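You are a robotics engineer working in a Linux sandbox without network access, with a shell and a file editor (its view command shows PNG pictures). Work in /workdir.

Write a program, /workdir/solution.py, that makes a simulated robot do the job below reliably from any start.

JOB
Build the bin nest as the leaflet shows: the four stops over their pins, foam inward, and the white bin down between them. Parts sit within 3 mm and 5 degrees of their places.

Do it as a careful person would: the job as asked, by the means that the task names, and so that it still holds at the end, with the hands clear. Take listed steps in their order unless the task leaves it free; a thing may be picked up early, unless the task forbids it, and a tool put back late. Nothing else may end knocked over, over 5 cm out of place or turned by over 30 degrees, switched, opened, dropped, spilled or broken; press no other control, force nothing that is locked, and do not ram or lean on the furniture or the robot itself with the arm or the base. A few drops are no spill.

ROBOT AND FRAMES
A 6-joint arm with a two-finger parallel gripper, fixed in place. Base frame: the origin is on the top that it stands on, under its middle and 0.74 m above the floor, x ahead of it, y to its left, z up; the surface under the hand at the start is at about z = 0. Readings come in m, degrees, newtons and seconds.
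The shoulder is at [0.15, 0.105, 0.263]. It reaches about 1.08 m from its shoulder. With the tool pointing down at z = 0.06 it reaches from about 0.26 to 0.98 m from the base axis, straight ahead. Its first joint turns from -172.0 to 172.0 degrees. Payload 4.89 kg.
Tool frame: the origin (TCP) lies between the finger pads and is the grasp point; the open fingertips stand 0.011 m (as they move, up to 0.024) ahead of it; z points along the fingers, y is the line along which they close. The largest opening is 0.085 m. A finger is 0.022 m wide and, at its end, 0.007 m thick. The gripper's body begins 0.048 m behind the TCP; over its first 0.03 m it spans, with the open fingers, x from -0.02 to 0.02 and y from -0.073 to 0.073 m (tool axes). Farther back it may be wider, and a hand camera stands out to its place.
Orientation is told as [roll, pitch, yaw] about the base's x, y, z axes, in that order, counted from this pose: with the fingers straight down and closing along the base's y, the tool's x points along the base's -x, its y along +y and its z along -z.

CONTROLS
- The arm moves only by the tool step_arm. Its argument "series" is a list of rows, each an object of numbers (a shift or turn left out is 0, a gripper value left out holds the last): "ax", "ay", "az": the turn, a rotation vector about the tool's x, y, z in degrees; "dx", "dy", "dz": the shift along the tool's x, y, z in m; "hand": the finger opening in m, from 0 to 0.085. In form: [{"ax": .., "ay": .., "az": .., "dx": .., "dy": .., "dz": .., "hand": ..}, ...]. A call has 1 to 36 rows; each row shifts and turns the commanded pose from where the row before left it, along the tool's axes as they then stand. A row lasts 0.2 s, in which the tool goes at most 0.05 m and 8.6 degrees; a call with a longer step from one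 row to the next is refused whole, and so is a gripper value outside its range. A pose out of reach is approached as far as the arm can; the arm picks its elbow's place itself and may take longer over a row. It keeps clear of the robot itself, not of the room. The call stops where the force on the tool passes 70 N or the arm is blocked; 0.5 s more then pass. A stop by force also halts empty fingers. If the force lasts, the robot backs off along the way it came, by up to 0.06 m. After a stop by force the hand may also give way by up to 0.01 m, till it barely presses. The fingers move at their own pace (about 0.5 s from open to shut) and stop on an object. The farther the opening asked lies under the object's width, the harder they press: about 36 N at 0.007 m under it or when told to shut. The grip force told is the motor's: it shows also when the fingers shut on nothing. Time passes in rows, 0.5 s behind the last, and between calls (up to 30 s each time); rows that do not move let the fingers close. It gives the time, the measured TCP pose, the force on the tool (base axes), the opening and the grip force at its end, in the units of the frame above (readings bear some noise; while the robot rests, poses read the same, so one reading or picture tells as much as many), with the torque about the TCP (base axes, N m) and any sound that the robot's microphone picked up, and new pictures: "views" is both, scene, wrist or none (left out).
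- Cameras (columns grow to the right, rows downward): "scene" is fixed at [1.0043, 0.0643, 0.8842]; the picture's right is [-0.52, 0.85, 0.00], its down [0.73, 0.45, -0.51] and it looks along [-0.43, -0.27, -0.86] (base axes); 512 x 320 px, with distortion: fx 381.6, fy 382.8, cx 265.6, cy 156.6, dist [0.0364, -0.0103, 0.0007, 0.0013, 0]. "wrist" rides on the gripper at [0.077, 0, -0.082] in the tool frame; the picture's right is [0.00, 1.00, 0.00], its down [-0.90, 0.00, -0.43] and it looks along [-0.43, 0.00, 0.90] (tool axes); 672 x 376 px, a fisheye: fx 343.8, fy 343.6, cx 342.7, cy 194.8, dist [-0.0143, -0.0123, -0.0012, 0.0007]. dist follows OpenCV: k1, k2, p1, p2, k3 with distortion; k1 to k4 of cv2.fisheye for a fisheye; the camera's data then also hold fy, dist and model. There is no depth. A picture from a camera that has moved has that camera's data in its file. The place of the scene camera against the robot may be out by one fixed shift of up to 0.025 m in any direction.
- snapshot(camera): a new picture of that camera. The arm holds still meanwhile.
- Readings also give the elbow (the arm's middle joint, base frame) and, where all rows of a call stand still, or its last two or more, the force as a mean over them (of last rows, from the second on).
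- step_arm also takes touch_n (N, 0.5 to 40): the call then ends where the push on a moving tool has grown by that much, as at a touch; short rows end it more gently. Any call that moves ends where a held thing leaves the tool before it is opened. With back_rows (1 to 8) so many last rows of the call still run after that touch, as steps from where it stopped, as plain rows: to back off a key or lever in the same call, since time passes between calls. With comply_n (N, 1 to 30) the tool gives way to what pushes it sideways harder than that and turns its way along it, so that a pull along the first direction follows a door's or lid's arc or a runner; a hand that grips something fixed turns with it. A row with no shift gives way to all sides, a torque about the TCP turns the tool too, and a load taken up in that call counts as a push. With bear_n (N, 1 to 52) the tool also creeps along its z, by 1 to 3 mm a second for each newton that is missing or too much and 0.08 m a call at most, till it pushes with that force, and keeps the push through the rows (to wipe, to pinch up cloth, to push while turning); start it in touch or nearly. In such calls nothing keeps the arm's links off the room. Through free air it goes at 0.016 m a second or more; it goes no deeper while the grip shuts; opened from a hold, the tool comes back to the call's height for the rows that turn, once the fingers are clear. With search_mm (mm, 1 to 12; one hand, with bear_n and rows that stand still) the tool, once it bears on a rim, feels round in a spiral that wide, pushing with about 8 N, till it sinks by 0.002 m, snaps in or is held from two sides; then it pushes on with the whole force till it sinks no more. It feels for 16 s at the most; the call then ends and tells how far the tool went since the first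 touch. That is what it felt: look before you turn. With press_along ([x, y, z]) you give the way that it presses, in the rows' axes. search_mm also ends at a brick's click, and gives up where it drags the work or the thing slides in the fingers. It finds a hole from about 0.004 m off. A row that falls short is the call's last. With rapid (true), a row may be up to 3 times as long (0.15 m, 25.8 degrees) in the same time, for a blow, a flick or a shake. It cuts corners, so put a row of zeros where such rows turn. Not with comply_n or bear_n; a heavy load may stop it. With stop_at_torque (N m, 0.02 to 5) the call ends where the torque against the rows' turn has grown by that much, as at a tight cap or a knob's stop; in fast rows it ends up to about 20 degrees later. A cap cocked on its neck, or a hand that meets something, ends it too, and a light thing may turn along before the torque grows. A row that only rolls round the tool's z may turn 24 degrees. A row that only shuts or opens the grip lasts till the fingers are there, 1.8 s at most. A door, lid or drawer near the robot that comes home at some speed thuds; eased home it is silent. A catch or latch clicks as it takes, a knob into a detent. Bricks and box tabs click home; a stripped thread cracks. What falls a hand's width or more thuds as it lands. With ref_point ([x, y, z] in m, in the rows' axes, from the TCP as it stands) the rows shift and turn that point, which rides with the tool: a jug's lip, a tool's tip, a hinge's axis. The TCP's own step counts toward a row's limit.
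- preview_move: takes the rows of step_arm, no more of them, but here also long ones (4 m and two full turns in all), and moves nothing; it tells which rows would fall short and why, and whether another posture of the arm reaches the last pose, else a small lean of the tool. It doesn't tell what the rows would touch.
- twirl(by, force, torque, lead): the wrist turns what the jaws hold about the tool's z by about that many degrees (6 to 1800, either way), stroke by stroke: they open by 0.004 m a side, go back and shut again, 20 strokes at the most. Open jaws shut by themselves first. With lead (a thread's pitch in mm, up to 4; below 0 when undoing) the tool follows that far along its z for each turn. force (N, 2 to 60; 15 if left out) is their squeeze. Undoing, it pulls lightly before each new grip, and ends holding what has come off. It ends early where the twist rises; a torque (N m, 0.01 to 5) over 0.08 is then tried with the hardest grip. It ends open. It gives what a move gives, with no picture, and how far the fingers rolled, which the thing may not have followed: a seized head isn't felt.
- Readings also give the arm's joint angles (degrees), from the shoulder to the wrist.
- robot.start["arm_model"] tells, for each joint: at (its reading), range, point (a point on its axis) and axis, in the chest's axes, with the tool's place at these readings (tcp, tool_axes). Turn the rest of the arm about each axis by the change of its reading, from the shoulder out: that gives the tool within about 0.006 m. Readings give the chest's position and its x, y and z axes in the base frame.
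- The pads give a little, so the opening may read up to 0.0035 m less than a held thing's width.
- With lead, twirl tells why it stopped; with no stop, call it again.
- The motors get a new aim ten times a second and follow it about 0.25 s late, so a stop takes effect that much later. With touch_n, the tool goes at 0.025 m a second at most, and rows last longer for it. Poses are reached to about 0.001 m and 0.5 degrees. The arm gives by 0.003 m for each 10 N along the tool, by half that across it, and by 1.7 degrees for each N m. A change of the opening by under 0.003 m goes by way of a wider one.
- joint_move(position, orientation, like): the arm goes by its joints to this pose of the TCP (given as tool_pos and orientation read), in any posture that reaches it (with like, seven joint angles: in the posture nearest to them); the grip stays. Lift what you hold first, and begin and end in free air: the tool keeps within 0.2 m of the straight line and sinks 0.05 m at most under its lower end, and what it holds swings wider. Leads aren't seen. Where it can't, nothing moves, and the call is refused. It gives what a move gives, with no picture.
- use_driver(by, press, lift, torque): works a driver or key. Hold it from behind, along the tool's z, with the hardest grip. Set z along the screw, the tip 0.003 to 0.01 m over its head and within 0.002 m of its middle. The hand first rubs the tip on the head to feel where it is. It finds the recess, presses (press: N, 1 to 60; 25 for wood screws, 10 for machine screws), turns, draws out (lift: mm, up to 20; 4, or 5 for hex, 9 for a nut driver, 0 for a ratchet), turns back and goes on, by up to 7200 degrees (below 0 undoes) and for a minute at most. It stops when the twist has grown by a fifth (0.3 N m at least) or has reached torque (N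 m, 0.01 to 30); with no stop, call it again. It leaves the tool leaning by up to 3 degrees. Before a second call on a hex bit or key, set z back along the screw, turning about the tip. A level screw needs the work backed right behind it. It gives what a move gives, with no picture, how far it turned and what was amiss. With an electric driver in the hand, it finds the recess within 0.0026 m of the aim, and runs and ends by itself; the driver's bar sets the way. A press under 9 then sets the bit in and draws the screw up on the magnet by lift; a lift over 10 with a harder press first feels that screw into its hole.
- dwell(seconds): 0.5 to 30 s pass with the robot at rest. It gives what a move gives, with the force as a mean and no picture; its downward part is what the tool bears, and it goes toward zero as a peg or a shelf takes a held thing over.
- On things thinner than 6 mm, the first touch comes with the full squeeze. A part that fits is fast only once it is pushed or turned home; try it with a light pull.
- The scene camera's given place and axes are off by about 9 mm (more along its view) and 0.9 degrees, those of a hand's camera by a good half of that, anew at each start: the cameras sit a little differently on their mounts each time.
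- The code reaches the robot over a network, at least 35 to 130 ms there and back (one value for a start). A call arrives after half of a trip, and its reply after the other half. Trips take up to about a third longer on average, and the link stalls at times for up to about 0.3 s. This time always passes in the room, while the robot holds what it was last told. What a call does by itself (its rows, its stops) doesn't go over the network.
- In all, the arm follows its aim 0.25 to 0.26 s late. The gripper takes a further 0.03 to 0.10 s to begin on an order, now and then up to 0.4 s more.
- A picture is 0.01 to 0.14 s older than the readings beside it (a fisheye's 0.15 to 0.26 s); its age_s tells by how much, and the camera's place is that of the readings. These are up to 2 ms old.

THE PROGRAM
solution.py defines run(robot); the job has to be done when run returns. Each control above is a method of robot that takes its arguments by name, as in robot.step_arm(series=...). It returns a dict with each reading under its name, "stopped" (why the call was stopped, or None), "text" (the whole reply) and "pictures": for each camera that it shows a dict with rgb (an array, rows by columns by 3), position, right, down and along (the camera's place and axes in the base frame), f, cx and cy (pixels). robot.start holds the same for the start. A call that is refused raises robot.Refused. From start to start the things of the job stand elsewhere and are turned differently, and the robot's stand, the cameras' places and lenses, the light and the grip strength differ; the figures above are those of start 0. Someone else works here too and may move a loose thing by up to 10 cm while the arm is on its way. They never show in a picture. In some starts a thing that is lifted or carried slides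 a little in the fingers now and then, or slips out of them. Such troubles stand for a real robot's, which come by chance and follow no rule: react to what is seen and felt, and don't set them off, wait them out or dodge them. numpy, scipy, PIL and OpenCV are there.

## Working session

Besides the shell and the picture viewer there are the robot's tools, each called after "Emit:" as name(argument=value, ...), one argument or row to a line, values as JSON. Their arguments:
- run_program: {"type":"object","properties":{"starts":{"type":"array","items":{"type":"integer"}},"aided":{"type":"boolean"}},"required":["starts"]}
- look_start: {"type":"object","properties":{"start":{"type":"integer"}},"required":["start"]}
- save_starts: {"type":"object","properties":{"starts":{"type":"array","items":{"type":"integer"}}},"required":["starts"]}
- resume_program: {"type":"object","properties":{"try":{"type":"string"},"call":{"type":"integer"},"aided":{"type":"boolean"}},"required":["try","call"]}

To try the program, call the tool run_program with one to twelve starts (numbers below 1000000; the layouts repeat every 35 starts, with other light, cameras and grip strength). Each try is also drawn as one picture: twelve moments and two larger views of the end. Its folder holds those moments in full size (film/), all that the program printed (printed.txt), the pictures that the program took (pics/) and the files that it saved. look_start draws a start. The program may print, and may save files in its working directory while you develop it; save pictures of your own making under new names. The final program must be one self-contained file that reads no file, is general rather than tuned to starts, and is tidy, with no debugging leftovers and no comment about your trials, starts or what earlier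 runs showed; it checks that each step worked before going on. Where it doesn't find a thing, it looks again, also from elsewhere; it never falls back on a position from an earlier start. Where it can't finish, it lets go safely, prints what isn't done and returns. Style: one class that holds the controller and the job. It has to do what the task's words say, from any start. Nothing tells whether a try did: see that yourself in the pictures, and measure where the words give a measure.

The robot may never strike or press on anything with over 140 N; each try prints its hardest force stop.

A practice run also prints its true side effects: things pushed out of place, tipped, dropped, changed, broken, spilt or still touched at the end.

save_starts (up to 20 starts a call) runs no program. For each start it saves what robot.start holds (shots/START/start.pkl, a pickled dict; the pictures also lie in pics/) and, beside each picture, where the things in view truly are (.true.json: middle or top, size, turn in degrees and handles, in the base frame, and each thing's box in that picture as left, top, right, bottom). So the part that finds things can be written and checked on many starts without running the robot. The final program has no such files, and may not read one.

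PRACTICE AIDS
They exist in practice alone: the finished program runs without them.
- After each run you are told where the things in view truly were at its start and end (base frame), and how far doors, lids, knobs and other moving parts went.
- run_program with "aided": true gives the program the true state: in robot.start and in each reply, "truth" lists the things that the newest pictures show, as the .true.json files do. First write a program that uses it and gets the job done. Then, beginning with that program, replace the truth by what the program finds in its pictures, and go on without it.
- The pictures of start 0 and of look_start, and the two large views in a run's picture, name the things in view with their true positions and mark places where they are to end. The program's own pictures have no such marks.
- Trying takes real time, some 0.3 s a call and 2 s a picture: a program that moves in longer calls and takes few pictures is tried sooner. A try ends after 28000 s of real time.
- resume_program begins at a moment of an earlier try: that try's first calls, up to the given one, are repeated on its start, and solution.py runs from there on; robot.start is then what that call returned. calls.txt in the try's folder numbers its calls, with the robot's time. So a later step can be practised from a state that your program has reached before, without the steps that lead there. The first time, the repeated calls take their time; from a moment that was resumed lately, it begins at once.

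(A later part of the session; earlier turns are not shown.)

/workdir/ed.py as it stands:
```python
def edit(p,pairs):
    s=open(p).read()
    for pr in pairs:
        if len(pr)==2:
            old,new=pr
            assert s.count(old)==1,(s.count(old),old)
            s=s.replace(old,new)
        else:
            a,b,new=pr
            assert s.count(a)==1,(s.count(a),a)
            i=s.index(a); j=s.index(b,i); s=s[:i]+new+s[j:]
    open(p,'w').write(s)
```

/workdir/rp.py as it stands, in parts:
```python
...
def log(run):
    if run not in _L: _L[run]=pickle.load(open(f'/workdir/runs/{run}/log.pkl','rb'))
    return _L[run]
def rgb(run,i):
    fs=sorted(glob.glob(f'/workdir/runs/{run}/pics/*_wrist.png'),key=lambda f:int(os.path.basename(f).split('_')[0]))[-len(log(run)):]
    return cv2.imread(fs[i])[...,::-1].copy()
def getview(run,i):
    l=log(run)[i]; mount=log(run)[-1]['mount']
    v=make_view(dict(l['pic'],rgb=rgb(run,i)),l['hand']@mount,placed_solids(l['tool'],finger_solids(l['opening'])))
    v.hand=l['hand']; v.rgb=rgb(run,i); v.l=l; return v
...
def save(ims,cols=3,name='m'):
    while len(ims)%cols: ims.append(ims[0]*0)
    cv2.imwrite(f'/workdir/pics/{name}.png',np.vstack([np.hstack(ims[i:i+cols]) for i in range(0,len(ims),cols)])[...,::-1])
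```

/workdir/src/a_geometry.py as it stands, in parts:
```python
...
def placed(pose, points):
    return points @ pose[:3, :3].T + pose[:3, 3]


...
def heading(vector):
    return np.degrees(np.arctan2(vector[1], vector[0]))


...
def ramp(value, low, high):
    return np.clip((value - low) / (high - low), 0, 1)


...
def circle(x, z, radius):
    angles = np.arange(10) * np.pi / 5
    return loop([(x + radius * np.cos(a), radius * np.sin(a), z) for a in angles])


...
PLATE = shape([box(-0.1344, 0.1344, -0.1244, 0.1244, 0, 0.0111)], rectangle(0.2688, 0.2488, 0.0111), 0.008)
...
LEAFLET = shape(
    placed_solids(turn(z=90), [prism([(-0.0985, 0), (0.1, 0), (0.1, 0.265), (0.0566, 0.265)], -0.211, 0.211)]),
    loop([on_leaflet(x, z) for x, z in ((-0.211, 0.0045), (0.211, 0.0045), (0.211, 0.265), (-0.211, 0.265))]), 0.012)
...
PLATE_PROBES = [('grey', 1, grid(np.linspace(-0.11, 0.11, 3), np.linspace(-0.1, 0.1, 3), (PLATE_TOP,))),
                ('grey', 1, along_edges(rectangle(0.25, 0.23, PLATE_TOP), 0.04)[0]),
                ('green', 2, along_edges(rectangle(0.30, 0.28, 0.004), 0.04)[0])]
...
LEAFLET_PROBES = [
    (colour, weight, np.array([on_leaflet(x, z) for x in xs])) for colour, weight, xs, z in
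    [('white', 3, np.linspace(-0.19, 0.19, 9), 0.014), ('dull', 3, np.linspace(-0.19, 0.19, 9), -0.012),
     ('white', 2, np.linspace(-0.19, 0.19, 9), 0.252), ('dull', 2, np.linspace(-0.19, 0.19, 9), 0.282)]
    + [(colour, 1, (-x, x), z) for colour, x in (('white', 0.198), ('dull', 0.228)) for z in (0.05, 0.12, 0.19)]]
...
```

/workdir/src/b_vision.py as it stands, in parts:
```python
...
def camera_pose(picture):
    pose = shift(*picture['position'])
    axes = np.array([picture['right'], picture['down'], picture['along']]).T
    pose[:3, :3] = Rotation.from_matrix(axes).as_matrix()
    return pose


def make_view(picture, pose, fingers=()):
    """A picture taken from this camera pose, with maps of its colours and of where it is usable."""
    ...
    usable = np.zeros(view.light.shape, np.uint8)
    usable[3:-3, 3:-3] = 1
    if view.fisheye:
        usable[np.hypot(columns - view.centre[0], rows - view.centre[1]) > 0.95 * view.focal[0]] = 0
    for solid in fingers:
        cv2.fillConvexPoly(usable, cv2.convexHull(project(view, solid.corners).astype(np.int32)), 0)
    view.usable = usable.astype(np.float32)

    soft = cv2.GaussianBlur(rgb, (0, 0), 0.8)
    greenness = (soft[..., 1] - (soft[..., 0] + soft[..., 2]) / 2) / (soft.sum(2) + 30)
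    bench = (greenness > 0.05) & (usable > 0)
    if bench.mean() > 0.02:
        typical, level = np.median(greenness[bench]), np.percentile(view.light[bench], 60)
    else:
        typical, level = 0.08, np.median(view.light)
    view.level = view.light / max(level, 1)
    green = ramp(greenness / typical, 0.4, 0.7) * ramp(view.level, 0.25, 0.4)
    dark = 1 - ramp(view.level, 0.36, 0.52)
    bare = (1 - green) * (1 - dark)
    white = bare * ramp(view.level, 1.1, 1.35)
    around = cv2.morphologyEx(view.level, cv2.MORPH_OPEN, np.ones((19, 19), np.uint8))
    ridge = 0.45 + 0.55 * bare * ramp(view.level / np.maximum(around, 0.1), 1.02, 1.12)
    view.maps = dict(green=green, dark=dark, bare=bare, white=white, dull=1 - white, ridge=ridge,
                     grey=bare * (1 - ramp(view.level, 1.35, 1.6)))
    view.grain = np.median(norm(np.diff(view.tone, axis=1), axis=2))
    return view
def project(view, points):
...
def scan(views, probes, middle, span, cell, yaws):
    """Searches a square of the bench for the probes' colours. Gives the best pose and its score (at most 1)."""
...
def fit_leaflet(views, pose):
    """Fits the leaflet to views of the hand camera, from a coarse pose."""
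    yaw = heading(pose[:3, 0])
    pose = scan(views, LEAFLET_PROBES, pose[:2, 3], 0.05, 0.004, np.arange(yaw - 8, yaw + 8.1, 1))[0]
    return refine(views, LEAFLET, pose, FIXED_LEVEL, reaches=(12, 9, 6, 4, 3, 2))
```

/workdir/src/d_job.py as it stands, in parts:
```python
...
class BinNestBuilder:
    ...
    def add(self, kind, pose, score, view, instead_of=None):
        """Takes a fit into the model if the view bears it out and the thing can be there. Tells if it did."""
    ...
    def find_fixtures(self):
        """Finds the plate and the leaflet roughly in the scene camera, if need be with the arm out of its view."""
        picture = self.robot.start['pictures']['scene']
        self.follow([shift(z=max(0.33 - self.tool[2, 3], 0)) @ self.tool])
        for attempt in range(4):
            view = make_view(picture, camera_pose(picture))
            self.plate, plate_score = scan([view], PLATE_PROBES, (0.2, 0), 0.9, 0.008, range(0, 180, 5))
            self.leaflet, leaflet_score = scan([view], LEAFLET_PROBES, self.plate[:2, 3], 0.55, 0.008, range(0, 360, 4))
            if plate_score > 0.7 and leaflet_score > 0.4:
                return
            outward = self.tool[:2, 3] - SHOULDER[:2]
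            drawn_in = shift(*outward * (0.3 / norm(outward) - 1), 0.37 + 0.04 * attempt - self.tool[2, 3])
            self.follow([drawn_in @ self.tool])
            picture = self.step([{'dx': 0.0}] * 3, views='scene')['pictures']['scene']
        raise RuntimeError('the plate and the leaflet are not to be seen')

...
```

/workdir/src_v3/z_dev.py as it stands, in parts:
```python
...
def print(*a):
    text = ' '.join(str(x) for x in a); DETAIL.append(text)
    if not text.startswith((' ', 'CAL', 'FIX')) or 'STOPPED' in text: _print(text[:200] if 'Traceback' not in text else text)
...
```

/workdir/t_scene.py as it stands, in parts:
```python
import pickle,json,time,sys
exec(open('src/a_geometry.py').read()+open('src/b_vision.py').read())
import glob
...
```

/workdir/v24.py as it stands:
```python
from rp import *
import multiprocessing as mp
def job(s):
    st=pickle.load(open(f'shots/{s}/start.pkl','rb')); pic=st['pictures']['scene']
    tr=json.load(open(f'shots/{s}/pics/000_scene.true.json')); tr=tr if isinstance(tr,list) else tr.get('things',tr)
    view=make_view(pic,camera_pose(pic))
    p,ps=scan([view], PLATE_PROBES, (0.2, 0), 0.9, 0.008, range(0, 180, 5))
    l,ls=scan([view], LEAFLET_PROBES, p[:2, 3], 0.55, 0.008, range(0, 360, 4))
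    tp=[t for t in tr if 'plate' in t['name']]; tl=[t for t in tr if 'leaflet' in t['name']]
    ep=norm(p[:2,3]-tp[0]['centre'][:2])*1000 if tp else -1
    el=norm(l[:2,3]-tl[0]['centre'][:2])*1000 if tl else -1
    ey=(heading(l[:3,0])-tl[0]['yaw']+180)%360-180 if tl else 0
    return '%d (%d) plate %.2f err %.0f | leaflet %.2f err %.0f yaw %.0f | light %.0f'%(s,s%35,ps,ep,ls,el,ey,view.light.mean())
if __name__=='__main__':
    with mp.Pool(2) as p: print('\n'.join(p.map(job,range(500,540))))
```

Emit:
save_starts(
  starts=[560,561,562,563,564,565,566,567,568,569,570,571,572,573,574,575,576,577,578,579],
)

```text
shots/560: start.pkl, pics/000_scene.true.json, pics/000_wrist.true.json
shots/561: start.pkl, pics/000_scene.true.json, pics/000_wrist.true.json
shots/562: start.pkl, pics/000_scene.true.json, pics/000_wrist.true.json
shots/563: start.pkl, pics/000_scene.true.json, pics/000_wrist.true.json
shots/564: start.pkl, pics/000_scene.true.json, pics/000_wrist.true.json
shots/565: start.pkl, pics/000_scene.true.json, pics/000_wrist.true.json
shots/566: start.pkl, pics/000_scene.true.json, pics/000_wrist.true.json
shots/567: start.pkl, pics/000_scene.true.json, pics/000_wrist.true.json
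shots/568: start.pkl, pics/000_scene.true.json, pics/000_wrist.true.json
shots/569: start.pkl, pics/000_scene.true.json, pics/000_wrist.true.json
shots/570: start.pkl, pics/000_scene.true.json, pics/000_wrist.true.json
shots/571: start.pkl, pics/000_scene.true.json, pics/000_wrist.true.json
shots/572: start.pkl, pics/000_scene.true.json, pics/000_wrist.true.json
shots/573: start.pkl, pics/000_scene.true.json, pics/000_wrist.true.json
shots/574: start.pkl, pics/000_scene.true.json, pics/000_wrist.true.json
shots/575: start.pkl, pics/000_scene.true.json, pics/000_wrist.true.json
shots/576: start.pkl, pics/000_scene.true.json, pics/000_wrist.true.json
shots/577: start.pkl, pics/000_scene.true.json, pics/000_wrist.true.json
shots/578: start.pkl, pics/000_scene.true.json, pics/000_wrist.true.json
shots/579: start.pkl, pics/000_scene.true.json, pics/000_wrist.true.json
```

Emit:
save_starts(
  starts=[580,581,582,583,584,585,586,587,588,589,590,591,592,593,594,595,596,597,598,599],
)

```text
shots/580: start.pkl, pics/000_scene.true.json, pics/000_wrist.true.json
shots/581: start.pkl, pics/000_scene.true.json, pics/000_wrist.true.json
shots/582: start.pkl, pics/000_scene.true.json, pics/000_wrist.true.json
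shots/583: start.pkl, pics/000_scene.true.json, pics/000_wrist.true.json
shots/584: start.pkl, pics/000_scene.true.json, pics/000_wrist.true.json
shots/585: start.pkl, pics/000_scene.true.json, pics/000_wrist.true.json
shots/586: start.pkl, pics/000_scene.true.json, pics/000_wrist.true.json
shots/587: start.pkl, pics/000_scene.true.json, pics/000_wrist.true.json
shots/588: start.pkl, pics/000_scene.true.json, pics/000_wrist.true.json
shots/589: start.pkl, pics/000_scene.true.json, pics/000_wrist.true.json
shots/590: start.pkl, pics/000_scene.true.json, pics/000_wrist.true.json
shots/591: start.pkl, pics/000_scene.true.json, pics/000_wrist.true.json
shots/592: start.pkl, pics/000_scene.true.json, pics/000_wrist.true.json
shots/593: start.pkl, pics/000_scene.true.json, pics/000_wrist.true.json
shots/594: start.pkl, pics/000_scene.true.json, pics/000_wrist.true.json
shots/595: start.pkl, pics/000_scene.true.json, pics/000_wrist.true.json
shots/596: start.pkl, pics/000_scene.true.json, pics/000_wrist.true.json
shots/597: start.pkl, pics/000_scene.true.json, pics/000_wrist.true.json
shots/598: start.pkl, pics/000_scene.true.json, pics/000_wrist.true.json
shots/599: start.pkl, pics/000_scene.true.json, pics/000_wrist.true.json
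```

Emit:
save_starts(
  starts=[600,601,602,603,604,605,606,607,608,609,610,611,612,613,614,615,616,617,618,619],
)

```text
shots/600: start.pkl, pics/000_scene.true.json, pics/000_wrist.true.json
shots/601: start.pkl, pics/000_scene.true.json, pics/000_wrist.true.json
shots/602: start.pkl, pics/000_scene.true.json, pics/000_wrist.true.json
shots/603: start.pkl, pics/000_scene.true.json, pics/000_wrist.true.json
shots/604: start.pkl, pics/000_scene.true.json, pics/000_wrist.true.json
shots/605: start.pkl, pics/000_scene.true.json, pics/000_wrist.true.json
shots/606: start.pkl, pics/000_scene.true.json, pics/000_wrist.true.json
shots/607: start.pkl, pics/000_scene.true.json, pics/000_wrist.true.json
shots/608: start.pkl, pics/000_scene.true.json, pics/000_wrist.true.json
shots/609: start.pkl, pics/000_scene.true.json, pics/000_wrist.true.json
shots/610: start.pkl, pics/000_scene.true.json, pics/000_wrist.true.json
shots/611: start.pkl, pics/000_scene.true.json, pics/000_wrist.true.json
shots/612: start.pkl, pics/000_scene.true.json, pics/000_wrist.true.json
shots/613: start.pkl, pics/000_scene.true.json, pics/000_wrist.true.json
shots/614: start.pkl, pics/000_scene.true.json, pics/000_wrist.true.json
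shots/615: start.pkl, pics/000_scene.true.json, pics/000_wrist.true.json
shots/616: start.pkl, pics/000_scene.true.json, pics/000_wrist.true.json
shots/617: start.pkl, pics/000_scene.true.json, pics/000_wrist.true.json
shots/618: start.pkl, pics/000_scene.true.json, pics/000_wrist.true.json
shots/619: start.pkl, pics/000_scene.true.json, pics/000_wrist.true.json
```

Emit:
save_starts(
  starts=[620,621,622,623,624,625,626,627,628,629,630,631,632,633,634,635,636,637,638,639],
)

```text
shots/620: start.pkl, pics/000_scene.true.json, pics/000_wrist.true.json
shots/621: start.pkl, pics/000_scene.true.json, pics/000_wrist.true.json
shots/622: start.pkl, pics/000_scene.true.json, pics/000_wrist.true.json
shots/623: start.pkl, pics/000_scene.true.json, pics/000_wrist.true.json
shots/624: start.pkl, pics/000_scene.true.json, pics/000_wrist.true.json
shots/625: start.pkl, pics/000_scene.true.json, pics/000_wrist.true.json
shots/626: start.pkl, pics/000_scene.true.json, pics/000_wrist.true.json
shots/627: start.pkl, pics/000_scene.true.json, pics/000_wrist.true.json
shots/628: start.pkl, pics/000_scene.true.json, pics/000_wrist.true.json
shots/629: start.pkl, pics/000_scene.true.json, pics/000_wrist.true.json
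shots/630: start.pkl, pics/000_scene.true.json, pics/000_wrist.true.json
shots/631: start.pkl, pics/000_scene.true.json, pics/000_wrist.true.json
shots/632: start.pkl, pics/000_scene.true.json, pics/000_wrist.true.json
shots/633: start.pkl, pics/000_scene.true.json, pics/000_wrist.true.json
shots/634: start.pkl, pics/000_scene.true.json, pics/000_wrist.true.json
shots/635: start.pkl, pics/000_scene.true.json, pics/000_wrist.true.json
shots/636: start.pkl, pics/000_scene.true.json, pics/000_wrist.true.json
shots/637: start.pkl, pics/000_scene.true.json, pics/000_wrist.true.json
shots/638: start.pkl, pics/000_scene.true.json, pics/000_wrist.true.json
shots/639: start.pkl, pics/000_scene.true.json, pics/000_wrist.true.json
```

Emit:
save_starts(
  starts=[640,641,642,643,644,645,646,647,648,649,650,651,652,653,654,655,656,657,658,659],
)

```text
shots/640: start.pkl, pics/000_scene.true.json, pics/000_wrist.true.json
shots/641: start.pkl, pics/000_scene.true.json, pics/000_wrist.true.json
shots/642: start.pkl, pics/000_scene.true.json, pics/000_wrist.true.json
shots/643: start.pkl, pics/000_scene.true.json, pics/000_wrist.true.json
shots/644: start.pkl, pics/000_scene.true.json, pics/000_wrist.true.json
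shots/645: start.pkl, pics/000_scene.true.json, pics/000_wrist.true.json
shots/646: start.pkl, pics/000_scene.true.json, pics/000_wrist.true.json
shots/647: start.pkl, pics/000_scene.true.json, pics/000_wrist.true.json
shots/648: start.pkl, pics/000_scene.true.json, pics/000_wrist.true.json
shots/649: start.pkl, pics/000_scene.true.json, pics/000_wrist.true.json
shots/650: start.pkl, pics/000_scene.true.json, pics/000_wrist.true.json
shots/651: start.pkl, pics/000_scene.true.json, pics/000_wrist.true.json
shots/652: start.pkl, pics/000_scene.true.json, pics/000_wrist.true.json
shots/653: start.pkl, pics/000_scene.true.json, pics/000_wrist.true.json
shots/654: start.pkl, pics/000_scene.true.json, pics/000_wrist.true.json
shots/655: start.pkl, pics/000_scene.true.json, pics/000_wrist.true.json
shots/656: start.pkl, pics/000_scene.true.json, pics/000_wrist.true.json
shots/657: start.pkl, pics/000_scene.true.json, pics/000_wrist.true.json
shots/658: start.pkl, pics/000_scene.true.json, pics/000_wrist.true.json
shots/659: start.pkl, pics/000_scene.true.json, pics/000_wrist.true.json
```

Emit:
save_starts(
  starts=[660,661,662,663,664,665,666,667,668,669,670,671,672,673,674,675,676,677,678,679],
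)

```text
shots/660: start.pkl, pics/000_scene.true.json, pics/000_wrist.true.json
shots/661: start.pkl, pics/000_scene.true.json, pics/000_wrist.true.json
shots/662: start.pkl, pics/000_scene.true.json, pics/000_wrist.true.json
shots/663: start.pkl, pics/000_scene.true.json, pics/000_wrist.true.json
shots/664: start.pkl, pics/000_scene.true.json, pics/000_wrist.true.json
shots/665: start.pkl, pics/000_scene.true.json, pics/000_wrist.true.json
shots/666: start.pkl, pics/000_scene.true.json, pics/000_wrist.true.json
shots/667: start.pkl, pics/000_scene.true.json, pics/000_wrist.true.json
shots/668: start.pkl, pics/000_scene.true.json, pics/000_wrist.true.json
shots/669: start.pkl, pics/000_scene.true.json, pics/000_wrist.true.json
shots/670: start.pkl, pics/000_scene.true.json, pics/000_wrist.true.json
shots/671: start.pkl, pics/000_scene.true.json, pics/000_wrist.true.json
shots/672: start.pkl, pics/000_scene.true.json, pics/000_wrist.true.json
shots/673: start.pkl, pics/000_scene.true.json, pics/000_wrist.true.json
shots/674: start.pkl, pics/000_scene.true.json, pics/000_wrist.true.json
shots/675: start.pkl, pics/000_scene.true.json, pics/000_wrist.true.json
shots/676: start.pkl, pics/000_scene.true.json, pics/000_wrist.true.json
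shots/677: start.pkl, pics/000_scene.true.json, pics/000_wrist.true.json
shots/678: start.pkl, pics/000_scene.true.json, pics/000_wrist.true.json
shots/679: start.pkl, pics/000_scene.true.json, pics/000_wrist.true.json
```

Emit:
save_starts(
  starts=[680,681,682,683,684,685,686,687,688,689,690,691,692,693,694,695,696,697,698,699],
)

```text
shots/680: start.pkl, pics/000_scene.true.json, pics/000_wrist.true.json
shots/681: start.pkl, pics/000_scene.true.json, pics/000_wrist.true.json
shots/682: start.pkl, pics/000_scene.true.json, pics/000_wrist.true.json
shots/683: start.pkl, pics/000_scene.true.json, pics/000_wrist.true.json
shots/684: start.pkl, pics/000_scene.true.json, pics/000_wrist.true.json
shots/685: start.pkl, pics/000_scene.true.json, pics/000_wrist.true.json
shots/686: start.pkl, pics/000_scene.true.json, pics/000_wrist.true.json
shots/687: start.pkl, pics/000_scene.true.json, pics/000_wrist.true.json
shots/688: start.pkl, pics/000_scene.true.json, pics/000_wrist.true.json
shots/689: start.pkl, pics/000_scene.true.json, pics/000_wrist.true.json
shots/690: start.pkl, pics/000_scene.true.json, pics/000_wrist.true.json
shots/691: start.pkl, pics/000_scene.true.json, pics/000_wrist.true.json
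shots/692: start.pkl, pics/000_scene.true.json, pics/000_wrist.true.json
shots/693: start.pkl, pics/000_scene.true.json, pics/000_wrist.true.json
shots/694: start.pkl, pics/000_scene.true.json, pics/000_wrist.true.json
shots/695: start.pkl, pics/000_scene.true.json, pics/000_wrist.true.json
shots/696: start.pkl, pics/000_scene.true.json, pics/000_wrist.true.json
shots/697: start.pkl, pics/000_scene.true.json, pics/000_wrist.true.json
shots/698: start.pkl, pics/000_scene.true.json, pics/000_wrist.true.json
shots/699: start.pkl, pics/000_scene.true.json, pics/000_wrist.true.json
```

```bash
cd /workdir && cat > v26.py <<'EOF'
from rp import *
# bench colour and share, picture by picture within runs
for d in sorted(glob.glob('runs/02[12]*'))+sorted(glob.glob('runs/019*')):
    run=os.path.basename(d); out=[]
    for i in range(len(log(run))):
        v=getview(run,i)
        soft=cv2.GaussianBlur(v.rgb.astype(np.float32),(0,0),1.06)
        gr=((soft[..., 1] - (soft[..., 0] + soft[..., 2]) / 2) / (soft.sum(2) + 30))[v.usable>0]
        top=np.percentile(gr,97)
        out.append((top,(gr>0.04).mean(),np.percentile(v.light[(v.maps['green']>.9)&(v.usable>0)],60)))
    out=np.array(out); print(run,'top',out[:,0].min().round(3),out[:,0].max().round(3),'share',np.sort(out[:,1])[:3].round(2),'bench light',out[:,2].min().round(),out[:,2].max().round())
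EOF
python3 v26.py
```

```text
021_start31 top 0.057 0.066 share [0.2  0.21 0.32] bench light 109.0 145.0
021_start32 top 0.063 0.07 share [0.22 0.25 0.26] bench light 75.0 130.0
021_start33 top 0.065 0.074 share [0.26 0.36 0.43] bench light 93.0 144.0
021_start34 top 0.072 0.079 share [0.28 0.36 0.38] bench light 102.0 143.0
022_start0 top 0.06 0.066 share [0.4  0.41 0.41] bench light 106.0 147.0
022_start13 top 0.061 0.066 share [0.26 0.37 0.38] bench light 108.0 141.0
022_start7 top 0.062 0.069 share [0.35 0.39 0.4 ] bench light 96.0 126.0
019_start22 top 0.059 0.068 share [0.35 0.35 0.36] bench light 97.0 151.0
019_start23 top 0.055 0.062 share [0.38 0.38 0.39] bench light 96.0 160.0
019_start24 top 0.072 0.08 share [0.28 0.34 0.35] bench light 98.0 140.0
019_start25 top 0.062 0.071 share [0.22 0.22 0.23] bench light 101.0 149.0
019_start26 top 0.073 0.082 share [0.19 0.37 0.38] bench light 93.0 119.0
019_start27 top 0.071 0.079 share [0.35 0.36 0.36] bench light 69.0 143.0
```

```bash
cd /workdir && cat > v27.py <<'EOF'
from rp import *
S=sorted(int(s) for s in os.listdir('shots'))
rows={}
for s in S:
    st=pickle.load(open(f'shots/{s}/start.pkl','rb'))
    for c in ('scene','wrist'):
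        rgb=np.asarray(st['pictures'][c]['rgb'],np.float32)
        soft=cv2.GaussianBlur(rgb,(0,0),1.06)
        gr=(soft[..., 1] - (soft[..., 0] + soft[..., 2]) / 2) / (soft.sum(2) + 30)
        top=np.percentile(gr,97); bench=gr>top-0.012
        col=np.median(soft[bench],0); l=rgb.mean(2)
        inner=cv2.erode(bench.astype(np.uint8),np.ones((5,5),np.uint8))>0
        grain=(l-cv2.GaussianBlur(l,(0,0),2))[inner].std() if inner.any() else 9
        g1=np.hypot(*np.gradient(l)); g2=np.hypot(*np.gradient(cv2.GaussianBlur(l,(0,0),2)))
        sharp=np.percentile(g1,99.5)/np.percentile(g2,99.5)
        rows[s,c]=(top,col.mean(),np.log(col[0]/col[2]),grain,sharp,(rgb.max(2)>=254).mean(),bench.mean(),np.percentile(l,1)/col.mean())
names='top light red/blue grain sharp clipped share black'.split()
for c in ('scene','wrist'):
    A=np.array([rows[s,c] for s in S]); print(c)
    for k,n in enumerate(names):
        o=A[:,k].argsort()
        print('  %-8s med %.3f low'%(n,np.median(A[:,k])),[(S[i],round(float(A[i,k]),3)) for i in o[:5]],'high',[(S[i],round(float(A[i,k]),3)) for i in o[::-1][:5]])
EOF
python3 v27.py
```

```text
scene
  top      med 0.067 low [(539, 0.037), (663, 0.052), (648, 0.053), (638, 0.053), (655, 0.055)] high [(646, 0.08), (652, 0.078), (579, 0.077), (661, 0.076), (20, 0.076)]
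  light    med 102.775 low [(533, 73.283), (672, 74.845), (643, 78.729), (18, 78.925), (546, 80.175)] high [(598, 157.168), (648, 152.478), (547, 139.007), (31, 134.094), (570, 130.842)]
  red/blue med -0.060 low [(598, -0.531), (677, -0.294), (533, -0.237), (604, -0.223), (517, -0.219)] high [(539, 0.395), (638, 0.108), (34, 0.104), (609, 0.1), (635, 0.09)]
  grain    med 1.197 low [(672, 0.869), (616, 0.905), (594, 0.91), (683, 0.928), (584, 0.93)] high [(650, 3.405), (644, 3.248), (504, 2.725), (606, 2.585), (667, 2.483)]
  sharp    med 3.014 low [(657, 2.366), (613, 2.381), (578, 2.479), (8, 2.49), (15, 2.495)] high [(509, 4.097), (566, 3.892), (637, 3.831), (30, 3.765), (560, 3.752)]
  clipped  med 0.000 low [(1, 0.0), (3, 0.0), (7, 0.0), (5, 0.0), (12, 0.0)] high [(648, 0.06), (598, 0.051), (31, 0.008), (17, 0.006), (650, 0.002)]
  share    med 0.379 low [(650, 0.201), (555, 0.222), (517, 0.225), (622, 0.226), (644, 0.23)] high [(623, 0.511), (633, 0.502), (673, 0.489), (663, 0.477), (678, 0.475)]
  black    med 0.129 low [(597, 0.068), (529, 0.074), (672, 0.076), (559, 0.076), (576, 0.079)] high [(4, 0.259), (31, 0.259), (555, 0.241), (615, 0.231), (648, 0.219)]
wrist
  top      med 0.066 low [(511, 0.049), (6, 0.052), (516, 0.052), (653, 0.054), (501, 0.054)] high [(26, 0.08), (591, 0.079), (619, 0.078), (10, 0.077), (34, 0.077)]
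  light    med 123.289 low [(505, 85.594), (532, 87.827), (662, 90.071), (22, 90.49), (604, 90.939)] high [(636, 173.181), (544, 167.087), (530, 162.683), (635, 162.426), (624, 161.759)]
  red/blue med -0.056 low [(539, -0.258), (22, -0.232), (517, -0.228), (640, -0.223), (543, -0.222)] high [(518, 0.131), (576, 0.121), (587, 0.121), (510, 0.114), (695, 0.09)]
  grain    med 1.804 low [(505, 0.846), (522, 0.874), (617, 0.884), (11, 0.928), (578, 0.985)] high [(682, 4.066), (544, 3.743), (527, 3.74), (607, 3.336), (667, 3.255)]
  sharp    med 2.338 low [(567, 1.747), (638, 1.792), (595, 1.793), (623, 1.796), (665, 1.799)] high [(616, 3.239), (11, 3.165), (617, 3.133), (513, 3.128), (626, 3.098)]
  clipped  med 0.000 low [(0, 0.0), (3, 0.0), (6, 0.0), (5, 0.0), (7, 0.0)] high [(636, 0.139), (530, 0.055), (501, 0.038), (572, 0.032), (644, 0.03)]
  share    med 0.336 low [(546, 0.142), (517, 0.179), (589, 0.188), (564, 0.199), (581, 0.2)] high [(610, 0.582), (516, 0.578), (556, 0.568), (606, 0.536), (656, 0.52)]
  black    med 0.055 low [(524, 0.024), (576, 0.024), (597, 0.026), (553, 0.027), (631, 0.027)] high [(22, 0.18), (680, 0.15), (516, 0.139), (666, 0.13), (501, 0.127)]
```

```bash
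cd /workdir && python3 - <<'EOF'
from ed import edit
edit('src/b_vision.py',[
("    soft = cv2.GaussianBlur(rgb, (0, 0), 0.8)\n","    dark = 1 - ramp(",'''    # The bench is the greenest thing in sight. Colour and brightness are judged against it, whatever the cast.
    soft = cv2.GaussianBlur(rgb, (0, 0), 0.8)
    greenness = (soft[..., 1] - (soft[..., 0] + soft[..., 2]) / 2) / (soft.sum(2) + 30)
    green = ramp(greenness - np.percentile(greenness[usable > 0], 95), -0.041, -0.022)
    view.level = view.light / max(np.percentile(view.light[(green > 0.99) & (usable > 0)], 60), 1)
    green *= ramp(view.level, 0.25, 0.4)
''')])
EOF
sed -n 8,45p src/b_vision.py
cat > v25.py <<'EOF'
from rp import *
g=lambda m:np.repeat((m*255).astype(np.uint8)[...,None],3,2)
rs=lambda a:cv2.resize(a,(384,225),interpolation=cv2.INTER_AREA)
ims=[]
for s,c in ((539,'scene'),(598,'scene'),(648,'scene'),(672,'scene'),(636,'wrist'),(511,'wrist')):
    pic=pickle.load(open(f'shots/{s}/start.pkl','rb'))['pictures'][c]
    v=make_view(pic,camera_pose(pic))
    ims+=[cv2.putText(rs(np.asarray(pic['rgb'])),str(s),(5,18),0,.6,(255,255,0),2),rs(g(v.maps['green'])),rs(g(v.maps['grey'])),rs(g(v.maps['white']))]
save(ims,cols=4)
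EOF
python3 v25.py; sed -i 's/range(500,540)/list(range(35))+list(range(500,700))/' v24.py; OMP_NUM_THREADS=1 python3 v24.py > scene.txt; sort -k4,4n scene.txt | head -8; echo; sort -k9,9n scene.txt | head -8; echo; sort -k6,6nr scene.txt | head -4; echo;  sort -k11,11nr scene.txt | head -6; awk '$13>6||$13<-6' scene.txt
```

```text
    return pose


def make_view(picture, pose, fingers=()):
    """A picture taken from this camera pose, with maps of its colours and of where it is usable."""
    view = SimpleNamespace(pose=pose, focal=np.array([picture['f'], picture.get('fy', picture['f'])]),
                           centre=np.array([picture['cx'], picture['cy']]),
                           dist=np.array(picture.get('dist', np.zeros(5)), float),
                           fisheye=picture.get('model') == 'fisheye', edge_maps=None)
    rgb = cv2.GaussianBlur(np.asarray(picture['rgb'], np.float32), (0, 0), 0.7)
    view.tone, view.light = np.sqrt(rgb + 8), rgb.mean(2)

    rows, columns = np.indices(view.light.shape)
    usable = np.zeros(view.light.shape, np.uint8)
    usable[3:-3, 3:-3] = 1
    if view.fisheye:
        usable[np.hypot(columns - view.centre[0], rows - view.centre[1]) > 0.95 * view.focal[0]] = 0
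    for solid in fingers:
        cv2.fillConvexPoly(usable, cv2.convexHull(project(view, solid.corners).astype(np.int32)), 0)
    view.usable = usable.astype(np.float32)

    # The bench is the greenest thing in sight. Colour and brightness are judged against it, whatever the cast.
    soft = cv2.GaussianBlur(rgb, (0, 0), 0.8)
    greenness = (soft[..., 1] - (soft[..., 0] + soft[..., 2]) / 2) / (soft.sum(2) + 30)
    green = ramp(greenness - np.percentile(greenness[usable > 0], 95), -0.041, -0.022)
    view.level = view.light / max(np.percentile(view.light[(green > 0.99) & (usable > 0)], 60), 1)
    green *= ramp(view.level, 0.25, 0.4)
    dark = 1 - ramp(view.level, 0.36, 0.52)
    bare = (1 - green) * (1 - dark)
    white = bare * ramp(view.level, 1.1, 1.35)
    around = cv2.morphologyEx(view.level, cv2.MORPH_OPEN, np.ones((19, 19), np.uint8))
    ridge = 0.45 + 0.55 * bare * ramp(view.level / np.maximum(around, 0.1), 1.02, 1.12)
    view.maps = dict(green=green, dark=dark, bare=bare, white=white, dull=1 - white, ridge=ridge,
                     grey=bare * (1 - ramp(view.level, 1.35, 1.6)))
    view.grain = np.median(norm(np.diff(view.tone, axis=1), axis=2))
    return view


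555 (30) plate 0.61 err 24 | leaflet 0.78 err -1 yaw 0 | light 119
573 (13) plate 0.71 err 55 | leaflet 0.62 err -1 yaw 0 | light 98
652 (22) plate 0.78 err 58 | leaflet 0.70 err -1 yaw 0 | light 96
650 (20) plate 0.79 err 48 | leaflet 0.81 err 39 yaw 1 | light 100
545 (20) plate 0.83 err 38 | leaflet 0.77 err 38 yaw -3 | light 101
514 (24) plate 0.84 err 40 | leaflet 0.66 err 64 yaw -3 | light 111
522 (32) plate 0.84 err 24 | leaflet 0.84 err 20 yaw 1 | light 96
576 (16) plate 0.86 err 46 | leaflet 0.72 err -1 yaw 0 | light 89

530 (5) plate 0.97 err 29 | leaflet 0.47 err -1 yaw 0 | light 117
673 (8) plate 0.98 err 6 | leaflet 0.50 err 2 yaw -0 | light 84
679 (14) plate 0.93 err 23 | leaflet 0.53 err 27 yaw 2 | light 102
14 (14) plate 0.98 err 19 | leaflet 0.54 err 25 yaw -2 | light 75
625 (30) plate 0.97 err 17 | leaflet 0.54 err 26 yaw 1 | light 97
615 (20) plate 0.93 err 16 | leaflet 0.57 err 9 yaw 1 | light 108
589 (29) plate 0.97 err 32 | leaflet 0.59 err 31 yaw 3 | light 100
663 (33) plate 0.87 err 54 | leaflet 0.59 err 57 yaw -7 | light 111

554 (29) plate 0.87 err 77 | leaflet 0.63 err 84 yaw -5 | light 92
548 (23) plate 0.87 err 61 | leaflet 0.84 err 62 yaw -2 | light 99
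520 (30) plate 0.92 err 60 | leaflet 0.73 err 54 yaw 1 | light 118
569 (9) plate 0.92 err 60 | leaflet 0.78 err -1 yaw 0 | light 117

554 (29) plate 0.87 err 77 | leaflet 0.63 err 84 yaw -5 | light 92
694 (29) plate 0.90 err -1 | leaflet 0.64 err 67 yaw -1 | light 77
514 (24) plate 0.84 err 40 | leaflet 0.66 err 64 yaw -3 | light 111
548 (23) plate 0.87 err 61 | leaflet 0.84 err 62 yaw -2 | light 99
18 (18) plate 0.94 err 56 | leaflet 0.84 err 61 yaw 3 | light 77
583 (23) plate 0.91 err 50 | leaflet 0.68 err 61 yaw -2 | light 113
663 (33) plate 0.87 err 54 | leaflet 0.59 err 57 yaw -7 | light 111
```

View /workdir/pics/m.png

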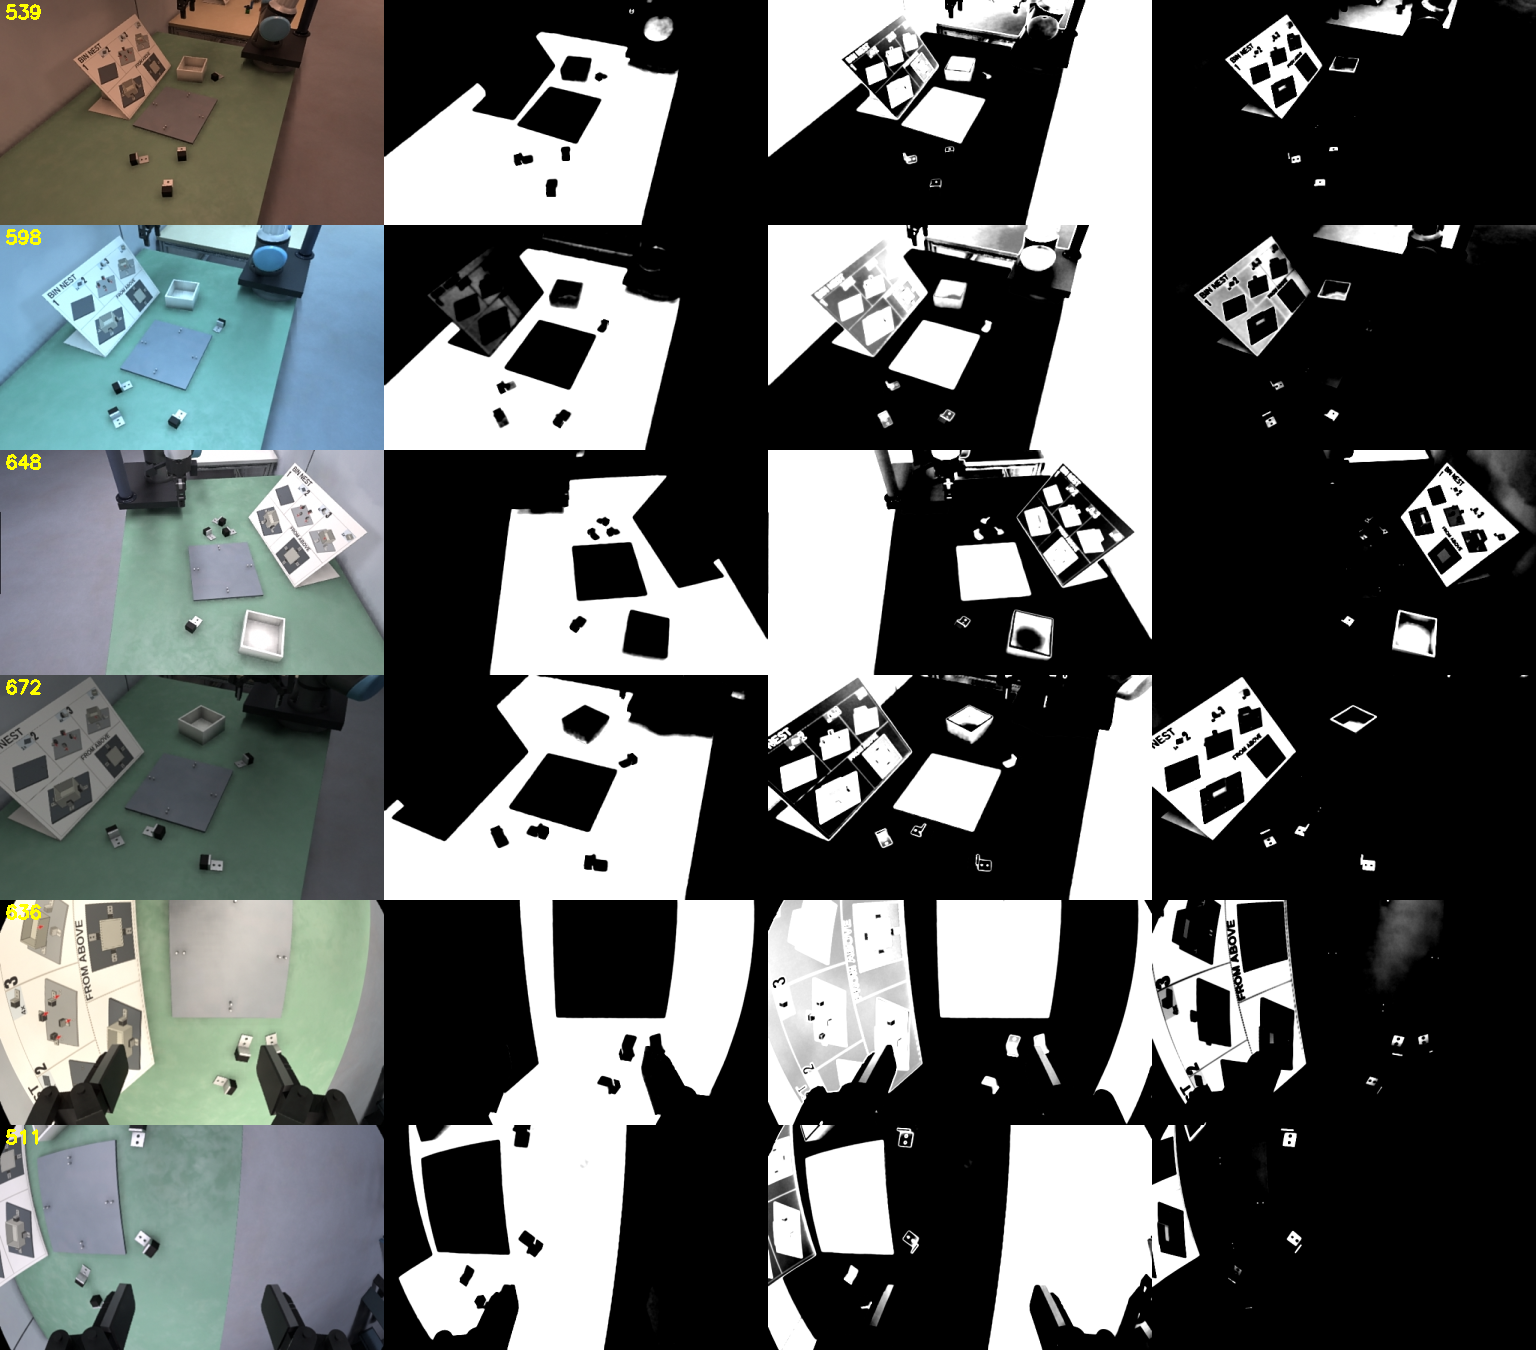

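```bash
cd /workdir && cat > v28.py <<'EOF'
from rp import *
import multiprocessing as mp
T={}
for f in glob.glob('shots/*/pics/*.true.json'):
    s=int(f.split('/')[1]); tr=json.load(open(f)); tr=tr if isinstance(tr,list) else tr.get('things',tr)
    for t in tr:
        for n in ('plate','leaflet'):
            if n in t['name']: T.setdefault((s%35,n),set()).add((*np.round(t['centre'][:2],3),round(t['yaw'])%(180 if n=='plate' else 360)))
def job(s):
    st=pickle.load(open(f'shots/{s}/start.pkl','rb')); pic=st['pictures']['scene']
    view=make_view(pic,camera_pose(pic))
    p,ps=scan([view], PLATE_PROBES, (0.2, 0), 0.9, 0.008, range(0, 180, 5))
    l,ls=scan([view], LEAFLET_PROBES, p[:2, 3], 0.55, 0.008, range(0, 360, 4))
    return s,p,ps,l,ls
if __name__=='__main__':
    print([ (k,v) for k,v in T.items() if len(v)>1][:3], len(T))
    with mp.Pool(2) as pool: R=pool.map(job,sorted(int(s) for s in os.listdir('shots')))
    pickle.dump((T,R),open('scene.pkl','wb'))
    E=[]
    for s,p,ps,l,ls in R:
        tp=np.array(list(T[s%35,'plate'])[0]); tl=np.array(list(T.get((s%35,'leaflet'),[(*l[:2,3],heading(l[:3,0]))]))[0])
        E.append((s,norm(p[:2,3]-tp[:2])*1000,norm(l[:2,3]-tl[:2]-p[:2,3]+tp[:2])*1000,abs((heading(l[:3,0])-tl[2]+180)%360-180),ps,ls))
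    E=np.array(E); np.set_printoptions(suppress=True)
    for k in (1,2,3): print(E[E[:,k].argsort()[::-1][:5]].round(2))
    ims=[]
    for s,p,ps,l,ls in R:
        if s in (555,573,530,673,652,679):
            pic=pickle.load(open(f'shots/{s}/start.pkl','rb'))['pictures']['scene']; v=make_view(pic,camera_pose(pic)); im=np.array(pic['rgb'])
            for kind,pose in ((PLATE,p),(LEAFLET,l)):
                for q in project(v,placed(pose,kind.points)): cv2.circle(im,tuple(np.round(q).astype(int).tolist()),1,(255,0,0),-1)
            ims.append(cv2.putText(im,str(s),(5,18),0,.6,(255,255,0),2))
    save(ims)
EOF
OMP_NUM_THREADS=1 python3 v28.py
```

```text
[((27, 'leaflet'), {(np.float64(0.524), np.float64(0.15), 356), (np.float64(0.524), np.float64(0.151), 356)}), ((15, 'leaflet'), {(np.float64(0.567), np.float64(0.479), 265), (np.float64(0.567), np.float64(0.479), 266)})] 70
[[554.    77.2    7.21   5.     0.87   0.63]
 [694.    72.72  10.77   1.     0.9    0.64]
 [667.    63.66   5.1    2.     0.91   0.83]
 [548.    60.96  12.04   2.     0.87   0.84]
 [520.    59.93  12.53   1.     0.92   0.73]]
[[514.    39.85  25.02   3.     0.84   0.66]
 [525.    15.23  21.54   2.     0.97   0.81]
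 [583.    50.    18.79   2.     0.91   0.68]
 [631.    29.53  18.03   3.     0.92   0.64]
 [588.     8.49  17.72   1.     0.97   0.83]]
[[663.    53.74   5.1    7.     0.87   0.59]
 [530.    28.64   2.24   6.     0.97   0.47]
 [616.     6.32   3.16   5.     0.98   0.61]
 [554.    77.2    7.21   5.     0.87   0.63]
 [534.    40.5   17.2    5.     0.88   0.82]]
```

View /workdir/pics/m.png

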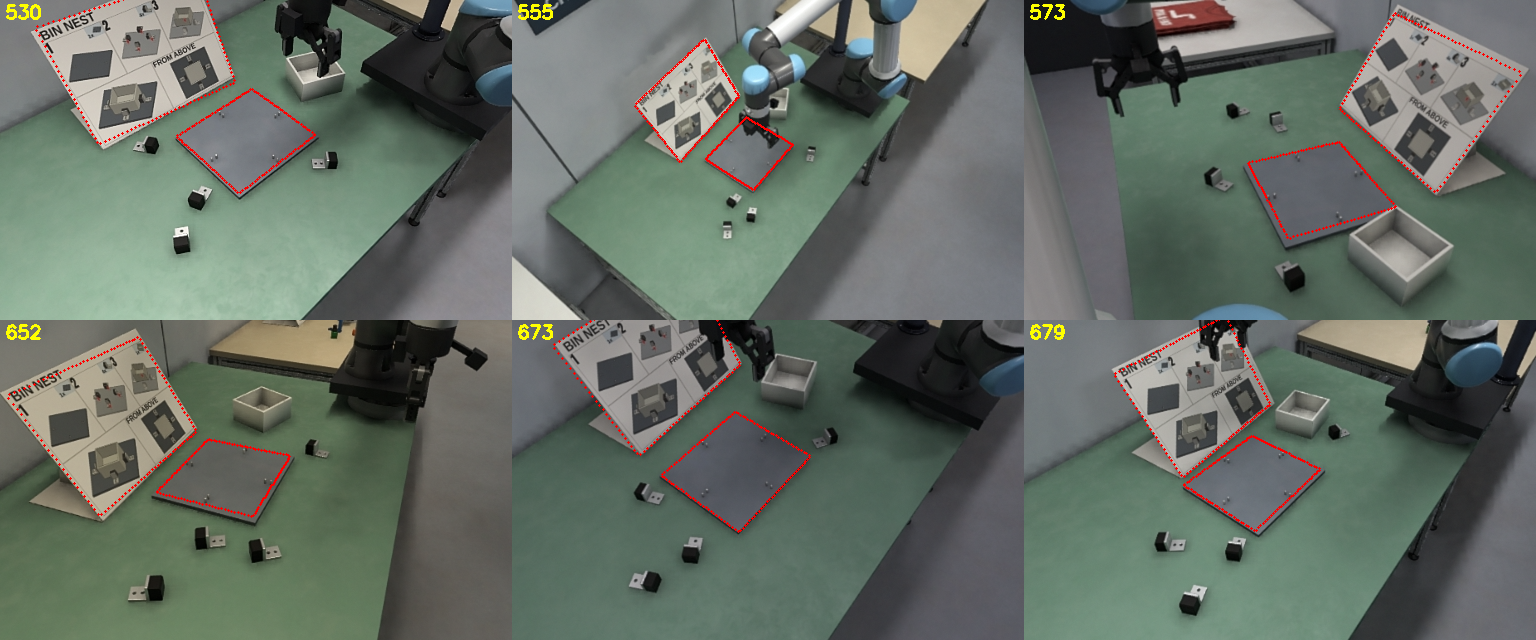

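```bash
cd /workdir && python3 - <<'EOF'
from ed import edit
edit('src/d_job.py',[("if plate_score > 0.7 and leaflet_score > 0.4:","if plate_score > 0.7 - 0.06 * attempt and leaflet_score > 0.4 - 0.03 * attempt:")])
edit('src/b_vision.py',[("np.arange(yaw - 8, yaw + 8.1, 1)","yaw + np.arange(-12, 13)")])
EOF
./mk.sh dev
```

```text
(no output)
```

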